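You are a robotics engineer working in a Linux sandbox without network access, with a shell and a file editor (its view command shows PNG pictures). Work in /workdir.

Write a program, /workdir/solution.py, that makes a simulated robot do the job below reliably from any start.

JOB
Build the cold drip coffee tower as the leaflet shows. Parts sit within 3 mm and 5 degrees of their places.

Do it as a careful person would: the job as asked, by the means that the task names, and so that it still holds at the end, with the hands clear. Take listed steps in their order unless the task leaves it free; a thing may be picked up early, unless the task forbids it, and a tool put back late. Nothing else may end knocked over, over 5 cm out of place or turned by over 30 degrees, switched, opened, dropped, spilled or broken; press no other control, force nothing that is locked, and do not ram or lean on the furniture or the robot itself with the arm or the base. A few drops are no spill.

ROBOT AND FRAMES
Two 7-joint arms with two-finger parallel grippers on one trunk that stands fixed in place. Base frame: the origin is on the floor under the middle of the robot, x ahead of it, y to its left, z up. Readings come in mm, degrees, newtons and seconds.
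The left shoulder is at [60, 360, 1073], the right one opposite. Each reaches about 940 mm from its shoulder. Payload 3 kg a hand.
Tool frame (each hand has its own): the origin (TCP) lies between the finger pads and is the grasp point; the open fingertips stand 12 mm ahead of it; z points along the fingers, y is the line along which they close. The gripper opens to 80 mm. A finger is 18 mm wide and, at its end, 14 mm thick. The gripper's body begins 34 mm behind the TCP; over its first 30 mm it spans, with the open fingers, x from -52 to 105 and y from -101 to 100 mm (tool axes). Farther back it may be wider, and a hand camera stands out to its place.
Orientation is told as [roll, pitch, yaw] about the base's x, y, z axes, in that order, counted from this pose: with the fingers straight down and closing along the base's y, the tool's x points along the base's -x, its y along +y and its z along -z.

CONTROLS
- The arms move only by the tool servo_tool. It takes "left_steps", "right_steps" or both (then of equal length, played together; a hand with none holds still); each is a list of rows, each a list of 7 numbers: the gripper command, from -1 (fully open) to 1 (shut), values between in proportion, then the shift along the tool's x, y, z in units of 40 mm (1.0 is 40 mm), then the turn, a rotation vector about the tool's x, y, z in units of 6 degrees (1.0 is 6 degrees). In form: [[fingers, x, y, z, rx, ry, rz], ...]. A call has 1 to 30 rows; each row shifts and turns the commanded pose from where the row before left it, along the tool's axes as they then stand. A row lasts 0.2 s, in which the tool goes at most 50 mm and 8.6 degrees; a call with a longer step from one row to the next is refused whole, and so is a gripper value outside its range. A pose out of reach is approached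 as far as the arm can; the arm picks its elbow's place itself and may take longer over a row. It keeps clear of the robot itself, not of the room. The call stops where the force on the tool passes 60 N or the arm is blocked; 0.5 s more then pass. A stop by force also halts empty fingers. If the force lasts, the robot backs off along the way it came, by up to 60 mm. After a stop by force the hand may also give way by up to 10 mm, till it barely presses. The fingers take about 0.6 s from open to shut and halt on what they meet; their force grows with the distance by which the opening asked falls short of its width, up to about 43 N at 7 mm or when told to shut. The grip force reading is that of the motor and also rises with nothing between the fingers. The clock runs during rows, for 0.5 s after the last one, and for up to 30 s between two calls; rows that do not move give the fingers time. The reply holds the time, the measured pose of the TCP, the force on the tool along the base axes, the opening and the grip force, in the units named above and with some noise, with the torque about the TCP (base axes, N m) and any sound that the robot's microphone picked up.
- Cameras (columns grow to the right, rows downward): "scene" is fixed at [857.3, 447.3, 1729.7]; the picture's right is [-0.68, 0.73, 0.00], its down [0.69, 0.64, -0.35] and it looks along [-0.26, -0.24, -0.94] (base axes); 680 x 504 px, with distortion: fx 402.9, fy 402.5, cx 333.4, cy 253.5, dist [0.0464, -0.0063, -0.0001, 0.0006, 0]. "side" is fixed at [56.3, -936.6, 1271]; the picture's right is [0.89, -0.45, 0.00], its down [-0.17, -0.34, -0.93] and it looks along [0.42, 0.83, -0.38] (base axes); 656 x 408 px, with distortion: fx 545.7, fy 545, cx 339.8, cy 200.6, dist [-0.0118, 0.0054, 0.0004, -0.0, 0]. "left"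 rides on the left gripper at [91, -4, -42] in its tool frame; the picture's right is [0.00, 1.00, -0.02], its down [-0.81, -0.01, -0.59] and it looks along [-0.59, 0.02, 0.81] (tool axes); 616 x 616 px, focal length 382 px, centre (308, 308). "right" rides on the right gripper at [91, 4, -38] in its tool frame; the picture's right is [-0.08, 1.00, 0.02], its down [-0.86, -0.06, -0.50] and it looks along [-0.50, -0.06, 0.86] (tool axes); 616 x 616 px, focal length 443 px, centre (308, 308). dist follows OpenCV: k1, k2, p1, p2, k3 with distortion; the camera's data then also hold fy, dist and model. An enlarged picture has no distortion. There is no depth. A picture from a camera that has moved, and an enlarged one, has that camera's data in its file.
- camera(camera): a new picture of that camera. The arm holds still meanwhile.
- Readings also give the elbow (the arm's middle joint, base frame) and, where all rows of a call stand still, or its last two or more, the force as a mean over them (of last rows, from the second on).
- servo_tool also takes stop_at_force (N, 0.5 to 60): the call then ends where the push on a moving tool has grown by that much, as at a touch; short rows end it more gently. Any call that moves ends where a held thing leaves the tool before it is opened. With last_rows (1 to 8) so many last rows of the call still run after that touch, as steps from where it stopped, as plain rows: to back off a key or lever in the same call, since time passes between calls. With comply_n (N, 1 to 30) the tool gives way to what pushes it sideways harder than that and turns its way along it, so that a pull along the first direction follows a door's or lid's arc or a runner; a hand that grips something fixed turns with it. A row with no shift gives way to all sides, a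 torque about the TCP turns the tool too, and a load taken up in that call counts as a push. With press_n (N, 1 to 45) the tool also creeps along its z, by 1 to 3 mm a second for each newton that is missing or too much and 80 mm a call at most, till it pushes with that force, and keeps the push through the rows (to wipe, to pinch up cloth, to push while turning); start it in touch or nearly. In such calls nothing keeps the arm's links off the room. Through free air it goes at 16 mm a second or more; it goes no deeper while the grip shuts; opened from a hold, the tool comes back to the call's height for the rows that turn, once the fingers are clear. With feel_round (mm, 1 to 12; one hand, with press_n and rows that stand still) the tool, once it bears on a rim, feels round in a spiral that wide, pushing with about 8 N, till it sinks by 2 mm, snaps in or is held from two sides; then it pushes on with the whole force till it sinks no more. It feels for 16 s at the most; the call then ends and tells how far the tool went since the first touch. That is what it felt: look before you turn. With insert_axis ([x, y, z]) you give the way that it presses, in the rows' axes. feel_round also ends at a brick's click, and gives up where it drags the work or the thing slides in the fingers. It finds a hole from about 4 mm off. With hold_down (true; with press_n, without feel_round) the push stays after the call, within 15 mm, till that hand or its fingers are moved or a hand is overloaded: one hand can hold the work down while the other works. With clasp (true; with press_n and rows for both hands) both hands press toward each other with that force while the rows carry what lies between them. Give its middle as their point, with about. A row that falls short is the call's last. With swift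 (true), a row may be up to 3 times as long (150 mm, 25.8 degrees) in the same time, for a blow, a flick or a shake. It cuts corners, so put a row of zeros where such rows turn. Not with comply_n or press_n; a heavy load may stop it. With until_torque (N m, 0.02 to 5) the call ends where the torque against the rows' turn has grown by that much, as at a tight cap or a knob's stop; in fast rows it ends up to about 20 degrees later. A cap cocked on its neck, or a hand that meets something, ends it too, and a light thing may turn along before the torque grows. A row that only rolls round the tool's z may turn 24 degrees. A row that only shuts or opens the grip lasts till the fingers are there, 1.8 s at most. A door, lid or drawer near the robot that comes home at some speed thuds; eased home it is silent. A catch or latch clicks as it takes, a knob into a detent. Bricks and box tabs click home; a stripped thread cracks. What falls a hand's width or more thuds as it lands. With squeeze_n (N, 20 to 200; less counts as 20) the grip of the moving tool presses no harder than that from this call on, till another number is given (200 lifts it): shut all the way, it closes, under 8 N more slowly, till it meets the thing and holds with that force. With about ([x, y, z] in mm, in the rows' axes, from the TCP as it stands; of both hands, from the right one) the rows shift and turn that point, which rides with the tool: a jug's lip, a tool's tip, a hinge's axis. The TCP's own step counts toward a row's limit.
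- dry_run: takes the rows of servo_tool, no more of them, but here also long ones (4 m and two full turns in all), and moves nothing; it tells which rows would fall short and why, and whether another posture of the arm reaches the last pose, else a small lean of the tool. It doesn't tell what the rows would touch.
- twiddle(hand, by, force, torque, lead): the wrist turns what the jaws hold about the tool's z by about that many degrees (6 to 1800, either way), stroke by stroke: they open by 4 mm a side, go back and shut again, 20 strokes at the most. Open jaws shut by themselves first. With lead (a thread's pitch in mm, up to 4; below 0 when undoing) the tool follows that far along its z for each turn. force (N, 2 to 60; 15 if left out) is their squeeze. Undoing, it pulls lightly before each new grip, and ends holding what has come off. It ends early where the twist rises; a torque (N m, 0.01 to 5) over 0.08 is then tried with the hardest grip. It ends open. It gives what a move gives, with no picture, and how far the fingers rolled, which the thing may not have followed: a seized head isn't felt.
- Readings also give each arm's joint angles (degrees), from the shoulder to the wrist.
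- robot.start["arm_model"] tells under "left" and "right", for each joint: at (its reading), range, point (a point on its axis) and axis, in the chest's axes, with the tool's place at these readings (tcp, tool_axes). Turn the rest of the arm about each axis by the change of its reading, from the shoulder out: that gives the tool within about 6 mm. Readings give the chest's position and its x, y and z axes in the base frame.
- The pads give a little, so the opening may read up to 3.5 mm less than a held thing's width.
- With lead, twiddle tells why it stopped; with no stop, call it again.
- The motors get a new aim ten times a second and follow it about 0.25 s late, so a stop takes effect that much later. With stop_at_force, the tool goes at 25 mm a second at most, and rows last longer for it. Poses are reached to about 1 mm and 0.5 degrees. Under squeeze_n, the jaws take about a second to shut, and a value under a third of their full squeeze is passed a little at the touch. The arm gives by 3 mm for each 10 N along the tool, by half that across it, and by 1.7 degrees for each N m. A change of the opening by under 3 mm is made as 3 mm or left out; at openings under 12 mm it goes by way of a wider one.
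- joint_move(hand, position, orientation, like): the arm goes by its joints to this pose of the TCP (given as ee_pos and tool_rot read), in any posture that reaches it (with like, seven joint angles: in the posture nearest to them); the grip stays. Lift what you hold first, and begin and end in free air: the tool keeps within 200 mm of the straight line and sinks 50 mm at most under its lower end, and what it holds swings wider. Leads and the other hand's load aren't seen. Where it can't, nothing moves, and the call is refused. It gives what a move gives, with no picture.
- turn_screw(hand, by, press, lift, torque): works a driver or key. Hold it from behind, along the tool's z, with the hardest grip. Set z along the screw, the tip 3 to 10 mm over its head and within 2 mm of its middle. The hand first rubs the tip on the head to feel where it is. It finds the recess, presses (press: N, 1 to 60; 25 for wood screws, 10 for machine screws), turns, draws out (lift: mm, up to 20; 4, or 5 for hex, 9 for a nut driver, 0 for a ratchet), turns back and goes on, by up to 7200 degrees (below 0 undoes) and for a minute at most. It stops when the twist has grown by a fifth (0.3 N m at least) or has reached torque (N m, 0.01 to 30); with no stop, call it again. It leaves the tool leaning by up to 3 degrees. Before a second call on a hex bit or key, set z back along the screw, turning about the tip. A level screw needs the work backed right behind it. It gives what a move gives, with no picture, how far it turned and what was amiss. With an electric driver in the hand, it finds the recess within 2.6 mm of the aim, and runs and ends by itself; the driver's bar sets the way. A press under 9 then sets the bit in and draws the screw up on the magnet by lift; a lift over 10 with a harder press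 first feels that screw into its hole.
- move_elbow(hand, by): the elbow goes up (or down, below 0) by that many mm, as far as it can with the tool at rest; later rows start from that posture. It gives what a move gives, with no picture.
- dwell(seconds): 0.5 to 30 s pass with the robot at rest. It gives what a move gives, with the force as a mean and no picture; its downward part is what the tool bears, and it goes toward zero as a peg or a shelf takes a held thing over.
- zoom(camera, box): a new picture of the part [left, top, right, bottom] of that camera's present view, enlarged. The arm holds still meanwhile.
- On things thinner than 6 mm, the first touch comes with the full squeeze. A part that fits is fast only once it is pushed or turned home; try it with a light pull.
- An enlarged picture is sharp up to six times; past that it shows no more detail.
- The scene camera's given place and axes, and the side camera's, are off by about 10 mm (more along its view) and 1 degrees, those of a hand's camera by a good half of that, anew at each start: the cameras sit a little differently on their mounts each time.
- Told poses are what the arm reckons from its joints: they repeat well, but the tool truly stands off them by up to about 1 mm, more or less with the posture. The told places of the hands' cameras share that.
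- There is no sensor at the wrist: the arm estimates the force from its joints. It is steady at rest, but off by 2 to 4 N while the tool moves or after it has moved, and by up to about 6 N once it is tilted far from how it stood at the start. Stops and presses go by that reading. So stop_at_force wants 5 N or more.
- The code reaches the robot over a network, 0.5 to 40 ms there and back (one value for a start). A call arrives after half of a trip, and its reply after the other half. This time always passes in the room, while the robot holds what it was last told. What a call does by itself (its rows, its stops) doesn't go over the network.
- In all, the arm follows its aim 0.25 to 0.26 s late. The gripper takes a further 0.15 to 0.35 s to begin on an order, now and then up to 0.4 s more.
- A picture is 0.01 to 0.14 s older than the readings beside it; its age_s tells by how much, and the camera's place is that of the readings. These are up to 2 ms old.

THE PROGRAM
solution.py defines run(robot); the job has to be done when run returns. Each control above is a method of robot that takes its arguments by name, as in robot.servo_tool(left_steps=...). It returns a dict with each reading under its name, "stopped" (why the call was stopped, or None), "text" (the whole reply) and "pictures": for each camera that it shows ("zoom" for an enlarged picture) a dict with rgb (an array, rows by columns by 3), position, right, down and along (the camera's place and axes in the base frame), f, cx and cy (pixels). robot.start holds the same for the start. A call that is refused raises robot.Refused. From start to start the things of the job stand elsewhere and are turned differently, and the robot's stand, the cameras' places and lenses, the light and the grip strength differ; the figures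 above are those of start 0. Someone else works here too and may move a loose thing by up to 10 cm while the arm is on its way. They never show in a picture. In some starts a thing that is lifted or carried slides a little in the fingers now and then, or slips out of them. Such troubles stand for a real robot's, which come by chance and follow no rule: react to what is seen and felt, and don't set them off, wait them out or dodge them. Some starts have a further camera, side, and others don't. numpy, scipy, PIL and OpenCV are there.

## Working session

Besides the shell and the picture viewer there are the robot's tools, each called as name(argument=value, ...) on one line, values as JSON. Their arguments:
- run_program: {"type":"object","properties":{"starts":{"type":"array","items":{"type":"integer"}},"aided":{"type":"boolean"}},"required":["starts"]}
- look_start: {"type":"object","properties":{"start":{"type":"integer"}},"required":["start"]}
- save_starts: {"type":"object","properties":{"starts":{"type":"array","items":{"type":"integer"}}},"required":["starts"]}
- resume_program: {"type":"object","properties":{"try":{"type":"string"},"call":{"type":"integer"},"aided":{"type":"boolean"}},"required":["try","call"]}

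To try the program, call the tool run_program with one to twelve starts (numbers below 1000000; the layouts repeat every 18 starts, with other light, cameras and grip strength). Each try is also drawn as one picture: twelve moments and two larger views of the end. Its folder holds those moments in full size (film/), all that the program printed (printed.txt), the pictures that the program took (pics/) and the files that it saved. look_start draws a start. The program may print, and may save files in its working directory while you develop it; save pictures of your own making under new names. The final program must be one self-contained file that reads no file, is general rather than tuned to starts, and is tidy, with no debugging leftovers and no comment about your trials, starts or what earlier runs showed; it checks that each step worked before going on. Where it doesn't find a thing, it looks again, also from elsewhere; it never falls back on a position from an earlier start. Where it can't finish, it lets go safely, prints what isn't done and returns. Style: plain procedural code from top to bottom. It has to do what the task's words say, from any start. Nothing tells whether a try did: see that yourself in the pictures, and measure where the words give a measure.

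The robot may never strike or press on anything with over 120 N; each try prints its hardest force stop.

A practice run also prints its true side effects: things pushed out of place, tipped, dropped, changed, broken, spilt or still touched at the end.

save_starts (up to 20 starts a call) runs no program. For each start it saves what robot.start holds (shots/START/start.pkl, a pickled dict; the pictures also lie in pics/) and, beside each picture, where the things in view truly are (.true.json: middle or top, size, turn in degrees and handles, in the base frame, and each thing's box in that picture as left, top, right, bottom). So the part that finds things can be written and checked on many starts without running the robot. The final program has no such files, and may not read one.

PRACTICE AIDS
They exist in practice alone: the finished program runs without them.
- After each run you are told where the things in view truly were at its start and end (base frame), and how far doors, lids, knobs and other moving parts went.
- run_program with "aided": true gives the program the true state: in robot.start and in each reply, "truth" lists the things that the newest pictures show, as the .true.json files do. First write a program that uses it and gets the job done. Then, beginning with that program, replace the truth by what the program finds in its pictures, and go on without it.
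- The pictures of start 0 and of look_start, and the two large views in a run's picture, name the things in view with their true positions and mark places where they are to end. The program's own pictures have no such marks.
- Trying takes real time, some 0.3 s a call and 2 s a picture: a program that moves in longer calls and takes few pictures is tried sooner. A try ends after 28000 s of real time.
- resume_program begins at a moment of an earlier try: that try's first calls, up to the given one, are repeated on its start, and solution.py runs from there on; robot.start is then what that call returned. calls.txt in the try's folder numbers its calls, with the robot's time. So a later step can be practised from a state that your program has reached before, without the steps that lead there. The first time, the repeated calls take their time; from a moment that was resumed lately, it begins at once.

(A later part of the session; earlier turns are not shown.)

```bash
cd /workdir && cat src/1_shapes.py src/2_vision.py
```

```text
"""Build the cold drip coffee tower.

The hand cameras survey the table and calibrate themselves, and a model of each part is fitted to
the edges in their pictures. Each part is then taken with a grasp that is free and within reach both
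on the table and at the tower, measured in the fingers against its seat, lowered with a force guard
and checked in its place. Lengths are in mm, angles in degrees, and poses are 4 x 4 matrices.
"""
import itertools
from types import SimpleNamespace

import cv2
import numpy as np
from scipy import ndimage
from scipy.optimize import least_squares
from scipy.sparse.csgraph import dijkstra
from scipy.spatial import cKDTree
from scipy.spatial.transform import Rotation

# ---------------------------------------------------------------------------------------------
# Poses
# ---------------------------------------------------------------------------------------------

UP = np.array([0.0, 0.0, 1.0])


def frame(rotation, position):
    pose = np.eye(4)
    pose[:3, :3], pose[:3, 3] = rotation, position
    return pose


def shift(x=0.0, y=0.0, z=0.0):
    return frame(np.eye(3), (x, y, z))


def turn(x=0.0, y=0.0, z=0.0):
    """The pose of a rotation vector."""
    return frame(Rotation.from_rotvec([x, y, z], degrees=True).as_matrix(), 0.0)


def inverse(pose):
    return np.linalg.inv(pose)


def apply(pose, points):
    """Points (n x 3) taken through a pose, or through a stack of poses."""
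    return np.asarray(points, float) @ np.swapaxes(pose[..., :3, :3], -1, -2) + pose[..., None, :3, 3]


def length(vectors):
    vectors = np.asarray(vectors)
    return np.sqrt(np.einsum("...i,...i", vectors, vectors))


def unit(vectors):
    return vectors / (length(vectors)[..., None] + 1e-12)


def turn_between(a, b):
    """The rotation vector from pose a to pose b, in the axes of a."""
    return Rotation.from_matrix(a[:3, :3].T @ b[:3, :3]).as_rotvec(degrees=True)


def lean(pose):
    """The angle between a pose's z axis and the vertical."""
    return np.degrees(np.arccos(np.clip(pose[..., 2, 2], -1, 1)))


# ---------------------------------------------------------------------------------------------
# The kit. Each shape stands as in the tower, with its origin in the middle of its underside.
# Widths and heights are proportions: their two scales are measured in the survey.
# ---------------------------------------------------------------------------------------------

def box(half_x, half_y, low, high, stuff=None, holes=(), x=0.0):
    return SimpleNamespace(round=False, a=half_x, b=half_y, low=low, high=high, stuff=stuff, holes=holes, x=x)


def drum(radius, low, high, stuff=None, holes=()):
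    return SimpleNamespace(round=True, a=radius, b=radius, low=low, high=high, stuff=stuff, holes=holes, x=0.0)


SLOT = 58.0


def slots(half_y, low, high):
    return [box(6.5, half_y, low, high, x=side * SLOT) for side in (-1, 1)]


SHAPES = {
    "base": [box(85, 55, 0, 28, "dark", slots(20.5, 6, 28) + [drum(30.5, 24, 28)])],
    "upright": [box(6, 20, 0.5, 21, "pale"), box(6, 30, 21, 115, "pale"), box(6, 17, 115, 210, "pale"),
                box(6, 10, 210, 229.5, "pale")],
    "carafe": [drum(29.5, 0, 52, "glass", [drum(27.5, 3, 52)]), drum(30, 22, 42, "teal", [drum(29.5, 22, 42)]),
               drum(26, 52, 64, "blur"), drum(23.5, 64, 86.5, "glass", [drum(21.5, 64, 86.5)])],
    "pale shelf": [box(80, 30, 0, 14, "pale", slots(17.5, 0, 14) + [drum(19.5, 0, 14)])],
    "grounds glass": [drum(19, 0, 10, "teal"), drum(27, 10, 62, "glass", [drum(25, 13, 62)]),
                      drum(24.3, 13, 42, "coffee")],
    "shower screen": [drum(22.5, 0, 2, "sieve"), drum(4, 2, 28, "steel")],
    "dark shelf": [box(80, 30, 0, 14, "dark", slots(10.5, 0, 14) + [drum(22.5, 0, 14)])],
    "water tank": [drum(22, 0, 14, "teal", [drum(6, 0, 14)]), drum(31, 10, 88, "glass", [drum(29, 13.9, 88)])],
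    "drip valve": [drum(5.5, 0, 24, "brass"), drum(9, 24, 27, "brass"), drum(3, 27, 108, "steel"),
                   drum(6, 108, 128, "brass")],
    "tank lid": [drum(28, 0, 7, "teal", [drum(6.8, 0, 7)]), drum(31, 7, 19, "dark", [drum(6.8, 7, 19)])],
    "valve holder": [box(27.5, 27.5, 0, 28, "pale", [drum(6, 4, 28)])],
}

# Colours, as multiples of the colour of the table top.
COLOURS = {"pale": (1.3, 0.98, 0.55), "dark": (0.5, 0.33, 0.27), "teal": (0.12, 0.6, 0.62),
           "coffee": (0.38, 0.26, 0.23), "brass": (1.3, 0.98, 0.25), "glass": (1.1, 1.25, 1.23),
           "steel": (1.1, 1.1, 1.1), "sieve": (0.9, 0.9, 0.9), "pad": (0.3, 0.3, 0.3), "finger": (1.05, 1.05, 1.05)}

# All that is known of the robot and the room. It is filled anew by each run.
W = SimpleNamespace()


def scaled(solid, wide, tall):
    return SimpleNamespace(round=solid.round, a=solid.a * wide, b=solid.b * wide, x=solid.x * wide,
                           low=solid.low * tall, high=solid.high * tall, stuff=solid.stuff,
                           holes=[scaled(hole, wide, tall) for hole in solid.holes])


def thing(solids, pose, kind=None):
    return SimpleNamespace(solids=solids, pose=pose, kind=kind)


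def part(kind, pose):
    return thing([scaled(solid, W.wide, W.tall) for solid in SHAPES[kind]], pose, kind)


def moved(item, pose):
    return thing(item.solids, pose, item.kind)


def ball(item):
    """The middle and radius of a sphere round a thing."""
    low, high = min(s.low for s in item.solids), max(s.high for s in item.solids)
    across = max(s.a if s.round else np.hypot(s.a, s.b) for s in item.solids)
    return item.pose[:3, 3] + item.pose[:3, 2] * (low + high) / 2, np.hypot(across, (high - low) / 2)


def solid_distance(solid, points):
    """Signed distances from points, in the solid's frame, to the solid."""
    x, y = points[..., 0] - solid.x, points[..., 1]
    gaps = [abs(points[..., 2] - (solid.low + solid.high) / 2) - (solid.high - solid.low) / 2]
    gaps += [np.hypot(x, y) - solid.a] if solid.round else [abs(x) - solid.a, abs(y) - solid.b]
    result = np.sqrt(sum(np.maximum(gap, 0) ** 2 for gap in gaps)) + np.minimum(np.max(gaps, axis=0), 0)
    for hole in solid.holes:
        if hole.a > 15 and hole.low == solid.low and not solid.round:
            result = np.maximum(result, hole.a - np.hypot(x, y))
    return result


def ray_span(solid, eye, rays):
    """Where rays from the eye enter and leave a solid, its holes aside. They miss where enter >= leave."""
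    eye = eye - (solid.x, 0, 0)
    limits = [(2, solid.low, solid.high)]
    if solid.round:
        flat = rays[:, 0] ** 2 + rays[:, 1] ** 2
        middle = -(rays[:, :2] @ eye[:2]) / flat
        half = np.sqrt(np.maximum(middle ** 2 - (eye[:2] @ eye[:2] - solid.a ** 2) / flat, 0))
        enter, leave = middle - half, middle + half
    else:
        limits += [(0, -solid.a, solid.a), (1, -solid.b, solid.b)]
        enter, leave = -np.inf, np.inf
    for axis, low, high in limits:
        first, second = (low - eye[axis]) / rays[:, axis], (high - eye[axis]) / rays[:, axis]
        enter, leave = np.maximum(enter, np.minimum(first, second)), np.minimum(leave, np.maximum(first, second))
    return np.maximum(enter, 0), leave


def render(items, eye, rays):
    """The depth of the first opaque hit along each ray and the colour to expect there (nan if unknown)."""
    depth, colour, panes = np.full(len(rays), np.inf), np.ones((len(rays), 3)), []
    for item in items:
        middle, radius = ball(item)
        near = np.flatnonzero(length(middle - eye) ** 2 - (rays @ (middle - eye)) ** 2 < radius ** 2)
        if not len(near):
            continue
        local_eye, local_rays = (eye - item.pose[:3, 3]) @ item.pose[:3, :3], rays[near] @ item.pose[:3, :3] + 1e-9
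        for solid in item.solids:
            enter, leave = ray_span(solid, local_eye, local_rays)
            hit, walls, light = enter, np.full(len(near), 2.0), np.ones(len(near))
            for hole in solid.holes:
                start, end = ray_span(hole, local_eye, local_rays)
                into = (start < end) & (start < enter + 1e-4)
                hit = np.where(into, end, hit)
                walls = walls - into - ((start < end) & (end > leave - 1e-4))
                if hole.a < 10 and solid.stuff != "teal":
                    light[into & (end > enter + 4)] = 0.4
            met = hit < leave - 1e-4
            if solid.stuff in ("glass", "blur"):
                panes.append((near[met], hit[met], walls[met] * (1 if solid.stuff == "glass" else np.nan)))
                continue
            in_front = enter < depth[near]
            met &= hit < depth[near]
            depth[near[met]], colour[near[met]] = hit[met], COLOURS.get(solid.stuff, np.nan)
            colour[near[in_front]] *= light[in_front, None]
    for index, hit, walls in panes:
        through = np.where(hit < depth[index], 0.5 ** walls, 1.0)[:, None]
        colour[index] = through * colour[index] + (1 - through) * np.array(COLOURS["glass"])
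    return depth, colour


def outline(solid, eye, spacing):
    """Points and directions along the edges and contours of a solid and its holes, in its frame."""
    points, ways, lines = [], [], []
    if solid.round:
        angles = np.linspace(0, 2 * np.pi, int(2 * np.pi * solid.a / spacing) + 8, endpoint=False)
        for z in (solid.low, solid.high):
            points.append(np.c_[solid.a * np.cos(angles), solid.a * np.sin(angles), np.full(len(angles), z)])
            ways.append(np.c_[-np.sin(angles), np.cos(angles), 0 * angles])
        spread = np.arccos(min(1.0, solid.a / (np.hypot(eye[0], eye[1]) + 1e-9)))
        angles = np.arctan2(eye[1], eye[0]) + np.array([-spread, spread])
        corners = solid.a * np.c_[np.cos(angles), np.sin(angles)]
    else:
        corners = [(solid.x + i * solid.a, j * solid.b) for i, j in ((-1, -1), (1, -1), (1, 1), (-1, 1))]
        lines = [((*corners[k - 1], z), (*corners[k], z)) for k in range(4) for z in (solid.low, solid.high)]
    lines += [((*corner, solid.low), (*corner, solid.high)) for corner in corners]
    for start, end in np.array(lines, float):
        count = int(length(end - start) / spacing) + 1
        points.append(start + ((np.arange(count) + 0.5) / count)[:, None] * (end - start))
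        ways.append(np.tile(unit(end - start), (count, 1)))
    for hole in solid.holes:
        hole_points, hole_ways = outline(hole, eye, spacing)
        points.append(hole_points)
        ways.append(hole_ways)
    return np.vstack(points), np.vstack(ways)


# ---------------------------------------------------------------------------------------------
# Pictures, and fitting shapes to their edges
# ---------------------------------------------------------------------------------------------

# Brightness counts for less than the two colour differences, because shadows change it.
FEATURES = np.array([[0.12, 0.12, 0.12], [1.0, -1.0, 0.0], [0.0, 1.0, -1.0]], np.float32)


def camera_pose(picture):
    axes = np.array([picture["right"], picture["down"], picture["along"]], float).T
    return frame(Rotation.from_matrix(axes).as_matrix(), picture["position"])


def mount(hand):
    """The pose of a hand's camera in its tool frame."""
    return shift(*W.trim[hand][:3]) @ turn(*W.trim[hand][3:6]) @ W.told_mount[hand]


def sag(hand, angles):
    """For rows of joint readings, how the tool stands off its told pose through the joints' small offsets."""
    poses = forward(hand, np.vstack([angles, angles + W.trim[hand][6:]]))[0]
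    return inverse(poses[:len(angles)]) @ poses[len(angles):]


def pose_views(views):
    """Set where the views were truly taken from."""
    for hand in {view.hand for view in views}:
        own = [view for view in views if view.hand == hand]
        for view, pose in zip(own, sag(hand, np.array([view.angles for view in own])) @ mount(hand)):
            view.pose = view.tool @ pose


def make_view(picture, hand):
    view = SimpleNamespace(rgb=np.asarray(picture["rgb"]), hand=hand, angles=angles_now(hand), f=picture["f"],
                           tool=camera_pose(picture) @ inverse(W.told_mount[hand]),
                           centre=np.array([picture["cx"], picture["cy"]]) - 0.5,
                           blinds=robot_now(other(hand)) + robot_now(hand)[-9:-2])
    pose_views([view])
    return view


def project(view, points):
    local = (points - view.pose[:3, 3]) @ view.pose[:3, :3]
    return local[..., :2] / np.maximum(local[..., 2:], 1e-3) * view.f + view.centre


def rays_through(view, pixels):
    return unit(np.c_[(pixels - view.centre) / view.f, np.ones(len(pixels))] @ view.pose[:3, :3].T)


def in_picture(view, pixels, margin=0):
    return ((pixels >= margin) & (pixels <= np.array(view.rgb.shape[1::-1]) - 1 - margin)).all(axis=-1)


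def sample(image, pixels):
    pixels = np.clip(pixels, -1, 4000).astype(np.float32)
    return cv2.remap(image, pixels[..., 0], pixels[..., 1], cv2.INTER_LINEAR, borderMode=cv2.BORDER_REPLICATE)


def features(view):
    """How each pixel differs from the table's colour."""
    if not hasattr(view, "features"):
        view.features = (view.rgb / W.white[view.hand] - 1).astype(np.float32) @ FEATURES.T
    return view.features


def expected_edges(view, items, others):
    """The points on the things where the view should show an edge: place, pixel, normal and colour step."""
    eye, points, ways, shiny = view.pose[:3, 3], [], [], []
    for item in items:
        spacing = max(0.8, 4 * length(ball(item)[0] - eye) / view.f)
        for solid in item.solids:
            local, way = outline(solid, (eye - item.pose[:3, 3]) @ item.pose[:3, :3], spacing)
            points.append(apply(item.pose, local))
            ways.append(way @ item.pose[:3, :3].T)
            shiny.append(np.full(len(local), solid.stuff in ("steel", "sieve")))
    points, ways, shiny = np.vstack(points), np.vstack(ways), np.concatenate(shiny)
    keep = in_picture(view, project(view, points), 5)
    points, ways, shiny = points[keep], ways[keep], shiny[keep]
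    pixels = project(view, points)
    normals = unit(project(view, points + 0.1 * ways) - pixels)[:, ::-1] * (1, -1)
    beside = np.vstack([pixels + offset * normals for offset in (-2.5, -0.25, 0.25, 2.5)])
    depth, colour = render([*items, *others, *view.blinds], eye, rays_through(view, beside))
    depth, colour = depth.reshape(4, -1), (colour @ FEATURES.T).reshape(4, -1, 3)
    step = colour[2] - colour[1]
    alone = length(colour[1] - colour[0]) + length(colour[3] - colour[2]) < 0.5 * length(step)
    keep = alone & (length(step) > 0.03) & (np.maximum(depth[1], depth[2]) > length(points - eye) - 1)
    return SimpleNamespace(points=points[keep], pixels=pixels[keep], normals=normals[keep], step=step[keep],
                           shiny=shiny[keep])


def edge_strengths(view, edges, reach):
    """For each edge point and each pixel offset along its normal, the share of its colour step seen there."""
    offsets = np.arange(-reach, reach + 1)[None, :, None]
    across = edges.pixels[:, None] + offsets * edges.normals[:, None]
    along = edges.normals[:, None, ::-1] * (1, -1)
    profile = sum(sample(features(view), across + k * along) for k in (-1.5, 0, 1.5)) / 3
    slope = 4.0 * ndimage.gaussian_filter1d(profile, 1.1, axis=1, order=1)
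    size = length(edges.step)[:, None]
    seen = np.einsum("nlc,nc->nl", slope, edges.step) / size
    strength = seen * np.abs(seen) / (length(slope) + 1e-6) / np.maximum(size, 0.12)
    strength[edges.shiny] = abs(slope[edges.shiny, :, 0]) / 0.09
    return np.maximum(strength, 0) * in_picture(view, across, 1)


def measure_edges(views, items, others, pivot, spread):
    """Edge strengths in all views, with how far each edge moves for each of the fit's unknowns."""
    found = []
    for view in views:
        edges = expected_edges(view, items, others)
        if len(edges.points):
            seen = apply(inverse(view.pose), edges.points)
            pull = np.c_[edges.normals, -(edges.normals * seen[:, :2]).sum(axis=1) / seen[:, 2]]
            pull = (pull * view.f / seen[:, 2:]) @ view.pose[:3, :3].T
            arms, local = apply(inverse(pivot), edges.points), pull @ pivot[:3, :3]
            stretch = apply(inverse(items[0].pose), edges.points) * (pull @ items[0].pose[:3, :3])
            slopes = np.c_[local, np.radians(np.cross(arms, local)), stretch[:, :2].sum(axis=1), stretch[:, 2]]
            found.append((view, edges, slopes))
    if not found:
        return None
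    slopes = np.vstack([entry[2] for entry in found])
    reach = int(np.clip(2.5 * np.percentile(length(slopes * spread), 90), 6, 140))
    weights = np.concatenate([np.clip(length(edges.step) / 0.25, 0.3, 1) for _, edges, _ in found])
    return np.vstack([edge_strengths(view, edges, reach) for view, edges, _ in found]), slopes, weights


def search_edges(strength, slopes, weights, spread):
    """The change of the unknowns that lays most edge points on edges, by a narrowing random search."""
    pick = W.random.permutation(len(slopes))[:400]
    score, slopes = (np.minimum(strength[pick], 0.6) * weights[pick, None]).astype(np.float32), slopes[pick]
    reach, rows = score.shape[1] // 2, np.arange(len(pick))
    best, scatter = np.zeros((1, len(spread))), 1.0
    for _ in range(8):
        blur = 0.15 * scatter * np.median(length(slopes * spread))
        soft = ndimage.gaussian_filter1d(ndimage.maximum_filter1d(score, 1 + 2 * int(blur), axis=1), blur + 0.5, axis=1)
        tries = best[W.random.integers(len(best), size=900)] + scatter * W.random.normal(size=(900, len(spread)))
        tries = np.vstack([best, tries * (spread > 0)])
        columns = np.clip(np.rint((tries * spread) @ slopes.T).astype(int) + reach, 0, 2 * reach)
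        merit = soft[rows, columns].mean(axis=1) * (1 - 0.01 * (tries ** 2).sum(axis=1))
        best, scatter = tries[np.argsort(-merit)[:20]], 0.6 * scatter
    return best[0] * spread


def edge_offsets(strength):
    """The offset of the nearest clear edge from each edge point, and whether there is one."""
    reach, rows = strength.shape[1] // 2, np.arange(len(strength))
    inner = strength[:, 1:-1]
    peaks = inner * (inner >= strength[:, :-2]) * (inner > strength[:, 2:])
    column = np.argmax(peaks / (1 + (np.arange(1 - reach, reach) / 3.0) ** 2), axis=1)
    before, top, after = (strength[rows, column + k] for k in range(3))
    fine = np.clip(0.5 * (after - before) / np.maximum(2 * top - before - after, 1e-6), -1, 1)
    return column + 1 - reach + fine, peaks[rows, column] > 0.22


def fit(views, items, others, spread, pivot=None):
    """Move things together, as one body, onto their edges in the views.

    spread is how far they may be off: shifts and turns in the pivot's axes and, if given, changes of the
    two scales. Returns the fitted things, the share of their edges that was seen and the doubt that is left.
    """
    spread = np.r_[spread, np.zeros(8 - len(spread))]
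    pivot = shift(*ball(items[0])[0]) if pivot is None else pivot
    result = SimpleNamespace(items=items, share=0.0, count=0, change=np.zeros(8), doubt=spread)
    for searched in (1.0, 0.2, 0.0, 0.0):
        measured = measure_edges(views, result.items, others, pivot, searched * spread)
        if measured is None:
            return SimpleNamespace(items=items, share=0.0, count=0, change=np.zeros(8), doubt=spread)
        strength, slopes, weights = measured
        if searched:
            result.change += search_edges(strength, slopes, weights, searched * spread)
        else:
            offsets, clear = edge_offsets(strength)
            noise = np.hypot(0.5, 0.25 * length(slopes[:, :3]))
            levers, change = slopes * spread / noise[:, None], np.zeros(8)
            for _ in range(6):
                misses = offsets / noise - levers @ change
                trust = 0.2 * weights * clear / (1 + misses ** 2 / 2) ** 2
                normal = levers.T @ (trust[:, None] * levers) + np.eye(8)
                change = np.linalg.solve(normal, levers.T @ (trust * offsets / noise) - result.change / (spread + 1e-12))
            result.change += change * spread
            result.doubt = np.sqrt(np.diag(np.linalg.inv(normal))) * spread
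            result.share, result.count = np.average(clear & (abs(misses) < 2.2), weights=weights), len(weights)
        motion = pivot @ shift(*result.change[:3]) @ turn(*result.change[3:6]) @ inverse(pivot)
        result.items = [thing([scaled(solid, *(1 + result.change[6:])) for solid in item.solids],
                              motion @ item.pose, item.kind) for item in items]
    return result
```

```bash
cd /workdir && cat src/3_survey.py
```

```text
# ---------------------------------------------------------------------------------------------
# Making sense of the survey: cameras, table, leaflet and parts
# ---------------------------------------------------------------------------------------------

HANDS = ("left", "right")
SIDES = {"left": 1, "right": -1}
CELL = 2.5
MAP = np.stack(np.meshgrid(np.arange(440, 1040, CELL), np.arange(-520, 820, CELL), indexing="ij"), axis=-1)

# The height at which a standing part shows best from above, and the turn after which it looks the same.
PLAN_VIEWS = {"base": (28, 180), "pale shelf": (14, 180), "dark shelf": (14, 180), "valve holder": (28, 90),
              "carafe": (32, 0), "grounds glass": (42, 0), "shower screen": (2, 0), "water tank": (14, 0),
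              "tank lid": (19, 0)}


def crossings(views, seen_by, rays):
    """For pairs of rays from two views each: by how much they miss each other, where, and how far away."""
    poses = np.array([view.pose for view in views])[seen_by]
    first, second = np.einsum("nkij,nkj->kni", poses[..., :3, :3], rays)
    between, normal = poses[:, 1, :3, 3] - poses[:, 0, :3, 3], np.cross(first, second)
    size = length(normal) + 1e-9
    depth = (np.cross(between, second) * normal).sum(axis=1) / size ** 2
    return (normal * between).sum(axis=1) / size, poses[:, 0, :3, 3] + first * depth[:, None], depth


def match_views(views):
    """Marks seen in two views, mostly those on the leaflet: the views' numbers and the rays in their frames."""
    sift, marks, seen_by, rays = cv2.SIFT_create(contrastThreshold=0.03), [], [], []
    for number, view in enumerate(views):
        grey = cv2.cvtColor(view.rgb, cv2.COLOR_RGB2GRAY)
        keys, codes = sift.detectAndCompute(cv2.convertScaleAbs(grey, alpha=130 / max(np.median(grey), 1)), None)
        if len(keys) > 1:
            pixels = np.array([key.pt for key in keys]) - 0.25
            marks.append((number, rays_through(view, pixels) @ view.pose[:3, :3], codes))
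    for (a, rays_a, codes_a), (b, rays_b, codes_b) in itertools.combinations(marks, 2):
        for best, second in cv2.BFMatcher().knnMatch(codes_a, codes_b, k=2):
            if best.distance < 0.72 * second.distance:
                seen_by.append((a, b))
                rays.append((rays_a[best.queryIdx], rays_b[best.trainIdx]))
    seen_by, rays = np.array(seen_by), np.array(rays)
    miss, _, depth = crossings(views, seen_by, rays)
    good = (abs(miss) < 30) & (depth > 180) & (depth < 1000)
    return seen_by[good], rays[good]


def make_rays_meet(views, matches, free, tolerances):
    """Adjust the free trims (camera shift, camera turn, joint offsets) until matched rays meet."""
    stiffness = np.tile(np.repeat([0.003, 0.01, 0.7], [3, 3, 7])[free], 2)

    def misses(values):
        W.trim["left"][free], W.trim["right"][free] = values.reshape(2, -1)
        pose_views(views)
        return np.r_[crossings(views, *matches)[0], np.tile(stiffness * values, 100)]

    for tolerance in tolerances:
        values = np.concatenate([W.trim[hand][free] for hand in HANDS])
        misses(least_squares(misses, values, loss="cauchy", f_scale=tolerance, max_nfev=12).x)


def sight_fingers(views, hand):
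    """Shift a camera on its mount so that it sees its own finger pads where they are."""
    pieces = [(box(9, 2, -6, 12), 1), (box(8.5, 3.25, -5.4, 10.2, "pad"), 6.25),
              (box(8.5, 2.5, -5.4, 10.2, "finger"), 12), (box(9.5, 9, -25, -5.5), 16.5)]
    half = W.reply[hand + "_gripper_width"] / 2
    tips = [thing([solid], shift(y=side * (half + y))) for side in (-1, 1) for solid, y in pieces]
    own = [SimpleNamespace(**{**vars(view), "pose": mount(hand), "blinds": []}) for view in views if view.hand == hand]
    result = fit(own, tips, [], [2, 2, 2, 0.2, 0.2, 0.2], np.eye(4))
    if result.share > 0.6:
        W.trim[hand][:3] -= result.change[:3]


def calibrate(views):
    """Find how each camera sits on its hand and how each joint is off. Returns the places of the marks used."""
    W.white = {hand: np.median([view.rgb[::4, ::4] for view in views if view.hand == hand], axis=(0, 1, 2))
               for hand in HANDS}
    matches = match_views(views)
    make_rays_meet(views, matches, slice(0, 6), (4.0, 1.2))
    make_rays_meet(views, matches, slice(0, 12), (0.5,))
    for hand in HANDS:
        sight_fingers(views, hand)
    make_rays_meet(views, matches, slice(3, 12), (0.8, 0.4))
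    miss, points, _ = crossings(views, *matches)
    return points[abs(miss) < 0.8]


def find_leaflet(marks):
    """A slab round the leaflet, from the plane that holds most of the marks above the table."""
    marks = marks[abs(marks[:, 2] - W.table - 180) < 160]
    trios = marks[W.random.integers(len(marks), size=(200, 3))]
    normals = np.cross(trios[:, 1] - trios[:, 0], trios[:, 2] - trios[:, 0])
    on_plane = abs(np.einsum("tnc,tc->tn", marks - trios[:, :1], normals)) < 2.5 * length(normals)[:, None]
    marks = marks[on_plane[on_plane.sum(axis=1).argmax()]]
    marks = marks[cKDTree(marks).query(marks, [12])[0][:, 0] < 45]
    normal = np.linalg.svd(marks - marks.mean(axis=0), full_matrices=False)[2][2]
    normal *= np.sign(normal[0])
    across = unit(np.cross(UP, normal))
    pose = frame(np.c_[normal, across, np.cross(normal, across)], marks.mean(axis=0))
    local = apply(inverse(pose), marks)
    (_, right, low), (_, left, high) = local.min(axis=0), local.max(axis=0)
    return thing([box(50, (left - right) / 2 + 20, low - 60, high + 25, x=50)], pose @ shift(y=(left + right) / 2))


def on_level(cells, height):
    return np.concatenate([cells, np.full((*cells.shape[:-1], 1), height)], axis=-1)


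def unblinded(view, pixels):
    """Whether pixels lie in the picture and off the robot's own hands."""
    if not hasattr(view, "free"):
        rows, columns = np.mgrid[0:view.rgb.shape[0] + 4:4, 0:view.rgb.shape[1] + 4:4]
        depth, _ = render(view.blinds, view.pose[:3, 3], rays_through(view, np.c_[columns.ravel(), rows.ravel()]))
        view.free = ndimage.minimum_filter(np.isinf(depth).reshape(rows.shape), 3).astype(np.float32)
    return in_picture(view, pixels) & (sample(view.free, pixels / 4) > 0.99)


def plan_layers(views, points, image_of=features):
    """What each view shows at points of a level grid, and which of them it sees."""
    pixels = [project(view, points) for view in views]
    return (np.array([sample(image_of(view), at) for view, at in zip(views, pixels)]),
            np.array([unblinded(view, at) for view, at in zip(views, pixels)], np.float32))


def plan_picture(layers, seen):
    weights = seen.reshape(seen.shape + (1,) * (layers.ndim - seen.ndim))
    return (layers * weights).sum(axis=0) / np.maximum(weights.sum(axis=0), 1)


def find_table(views):
    """Set the table's colour in each camera and, from where the flat parts agree in all views, its rough height."""
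    cells, eye_height = MAP[40:170:2, 180:400:2], np.mean([view.pose[2, 3] for view in views])
    heights, discord = eye_height - np.arange(260, 600, 3.0), []
    for height in heights:
        layers, seen = plan_layers(views, on_level(cells, height))
        mean, shared = plan_picture(layers, seen), seen * (seen.sum(axis=0) > 2)
        discord.append((length(layers - mean) ** 2 * shared).sum() / (length(layers) ** 2 * shared).sum())
    W.table = heights[np.argmin(discord)] - 12
    for hand in HANDS:
        own = [view for view in views if view.hand == hand]
        layers, seen = plan_layers(own, on_level(cells, W.table), lambda view: view.rgb)
        colours = layers[seen > 0].astype(float)
        tint = colours / W.white[hand]
        W.white[hand] = np.median(colours[np.ptp(tint, axis=1) < 0.15 * tint.mean(axis=1)], axis=0)
    for view in views:
        del view.features


def speckle(view):
    """Small dark dots, as on the shower screen."""
    grey = cv2.GaussianBlur(np.log(view.rgb.mean(axis=2, dtype=np.float32) + 8), (0, 0), 0.7)
    ring = cv2.circle(np.zeros((7, 7), np.uint8), (3, 3), 3, 1)
    return np.clip(cv2.erode(grey, ring) - grey - 0.04, 0, 0.15)


def resting(kind, side=0):
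    """A part at the origin of the table, standing as in the tower or turned onto its side or head."""
    item = part(kind, turn(y=side))
    points = apply(item.pose, np.vstack([outline(solid, UP, 2.0)[0] for solid in item.solids]))
    middle = ball(item)[0]
    return moved(item, shift(-middle[0], -middle[1], W.table - points[:, 2].min()) @ item.pose)


def likeness(picture, item, height):
    """How much each cell of a plan picture looks like the middle of the thing, from 0 to 1."""
    half = int(ball(item)[1] / CELL) + 4
    cells = CELL * np.stack(np.mgrid[-half:half + 1, -half:half + 1], axis=-1)
    points, pattern, body = on_level(cells, height).reshape(-1, 3), 0.0, False
    for eye in np.array([(-250, -150, 420), (-250, 150, 420), (-80, 0, 420)]) + height * UP:
        colour = np.nan_to_num(render([item], eye, unit(points - eye))[1], nan=1.1).reshape(*cells.shape[:2], 3)
        pattern, body = pattern + (colour - 1) @ FEATURES.T / 3, body | (colour != 1).any(axis=2)
    mask = ndimage.binary_fill_holes(ndimage.binary_dilation(body, iterations=3))

    def mean(image, kernel):
        return cv2.filter2D(image, -1, (kernel / mask.sum()).astype(np.float32))

    common = sum(mean(picture[..., k], pattern[..., k]) for k in range(3))
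    level, power = mean(picture, mask), mean(length(picture) ** 2, mask)
    own_level, own_power = pattern[mask].mean(axis=0), np.mean(length(pattern[mask]) ** 2)
    own_variance = own_power - own_level @ own_level
    same_colour = common / np.sqrt((power + 0.2 * own_power) * own_power)
    same_form = (common - level @ own_level) / np.sqrt((power - length(level) ** 2 + 0.2 * own_variance) * own_variance)
    return np.maximum(same_colour, 0) * np.maximum(same_form, 0)


def candidates(views, kind, others, side=0, count=3):
    """The likeliest poses of a part on the table, clear of the other things."""
    item = resting(kind, side)
    height, period = (2 * (ball(item)[0][2] - W.table), 360) if side else PLAN_VIEWS[kind]
    points = on_level(MAP, W.table + height * (1 if side else W.tall))
    yaws = np.arange(0, max(period, 1), 6.0)
    if kind == "shower screen":
        yaws = yaws[:1]
        scores = [cv2.GaussianBlur(plan_picture(*plan_layers(views, points, speckle)), (0, 0), 12 / CELL)]
    else:
        picture = plan_picture(*plan_layers(views, points))
        scores = [likeness(picture, moved(item, turn(z=yaw) @ item.pose), points[0, 0, 2]) for yaw in yaws]
    score, best_yaw, floor = np.max(scores, axis=0), np.argmax(scores, axis=0), on_level(MAP, W.table + 5)
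    for other in others:
        near = length(floor - ball(other)[0]) < ball(other)[1] + 20
        local = apply(inverse(other.pose), floor[near])
        score[near] *= np.min([solid_distance(solid, local) for solid in other.solids], axis=0) > 8
    found = []
    for _ in range(count):
        cell = np.unravel_index(np.argmax(score), score.shape)
        found.append(moved(item, shift(*MAP[cell]) @ turn(z=yaws[best_yaw[cell]]) @ item.pose))
        score[length(MAP - MAP[cell]) < 35] = -1
    return found


def sliding(kind, across, turning):
    """The spread of a thing that can only slide and turn on the table."""
    return [across, across, 0, 0, 0, 0 if SHAPES[kind][0].round else turning]


def locate(views, kind, others, side=0):
    """The best fit of a part anywhere on the table."""
    spread = [6, 6, 0, 0, 0, 4] if side else sliding(kind, 6, 4)
    fits = [fit(views, [item], others, spread) for item in candidates(views, kind, others, side)]
    return max(fits, key=lambda result: result.share * min(result.count, 40))


def measure_kit(views):
    """Set the kit's two scales and the table's height from an upright and the pale shelf."""
    W.wide = W.tall = 1.0
    for kind, side, scales in (("upright", 90, (0.08, 0.08)), ("pale shelf", 0, (0.04, 0)), ("upright", 90, (0, 0.03))):
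        fits = [fit(views, [item], [], [7, 7, 3, 0, 0, 3, *scales]) for item in candidates(views, kind, [], side)]
        change = max(fits, key=lambda result: result.share).change
        W.table, W.wide, W.tall = W.table + change[2], W.wide * (1 + change[6]), W.tall * (1 + change[7])
```

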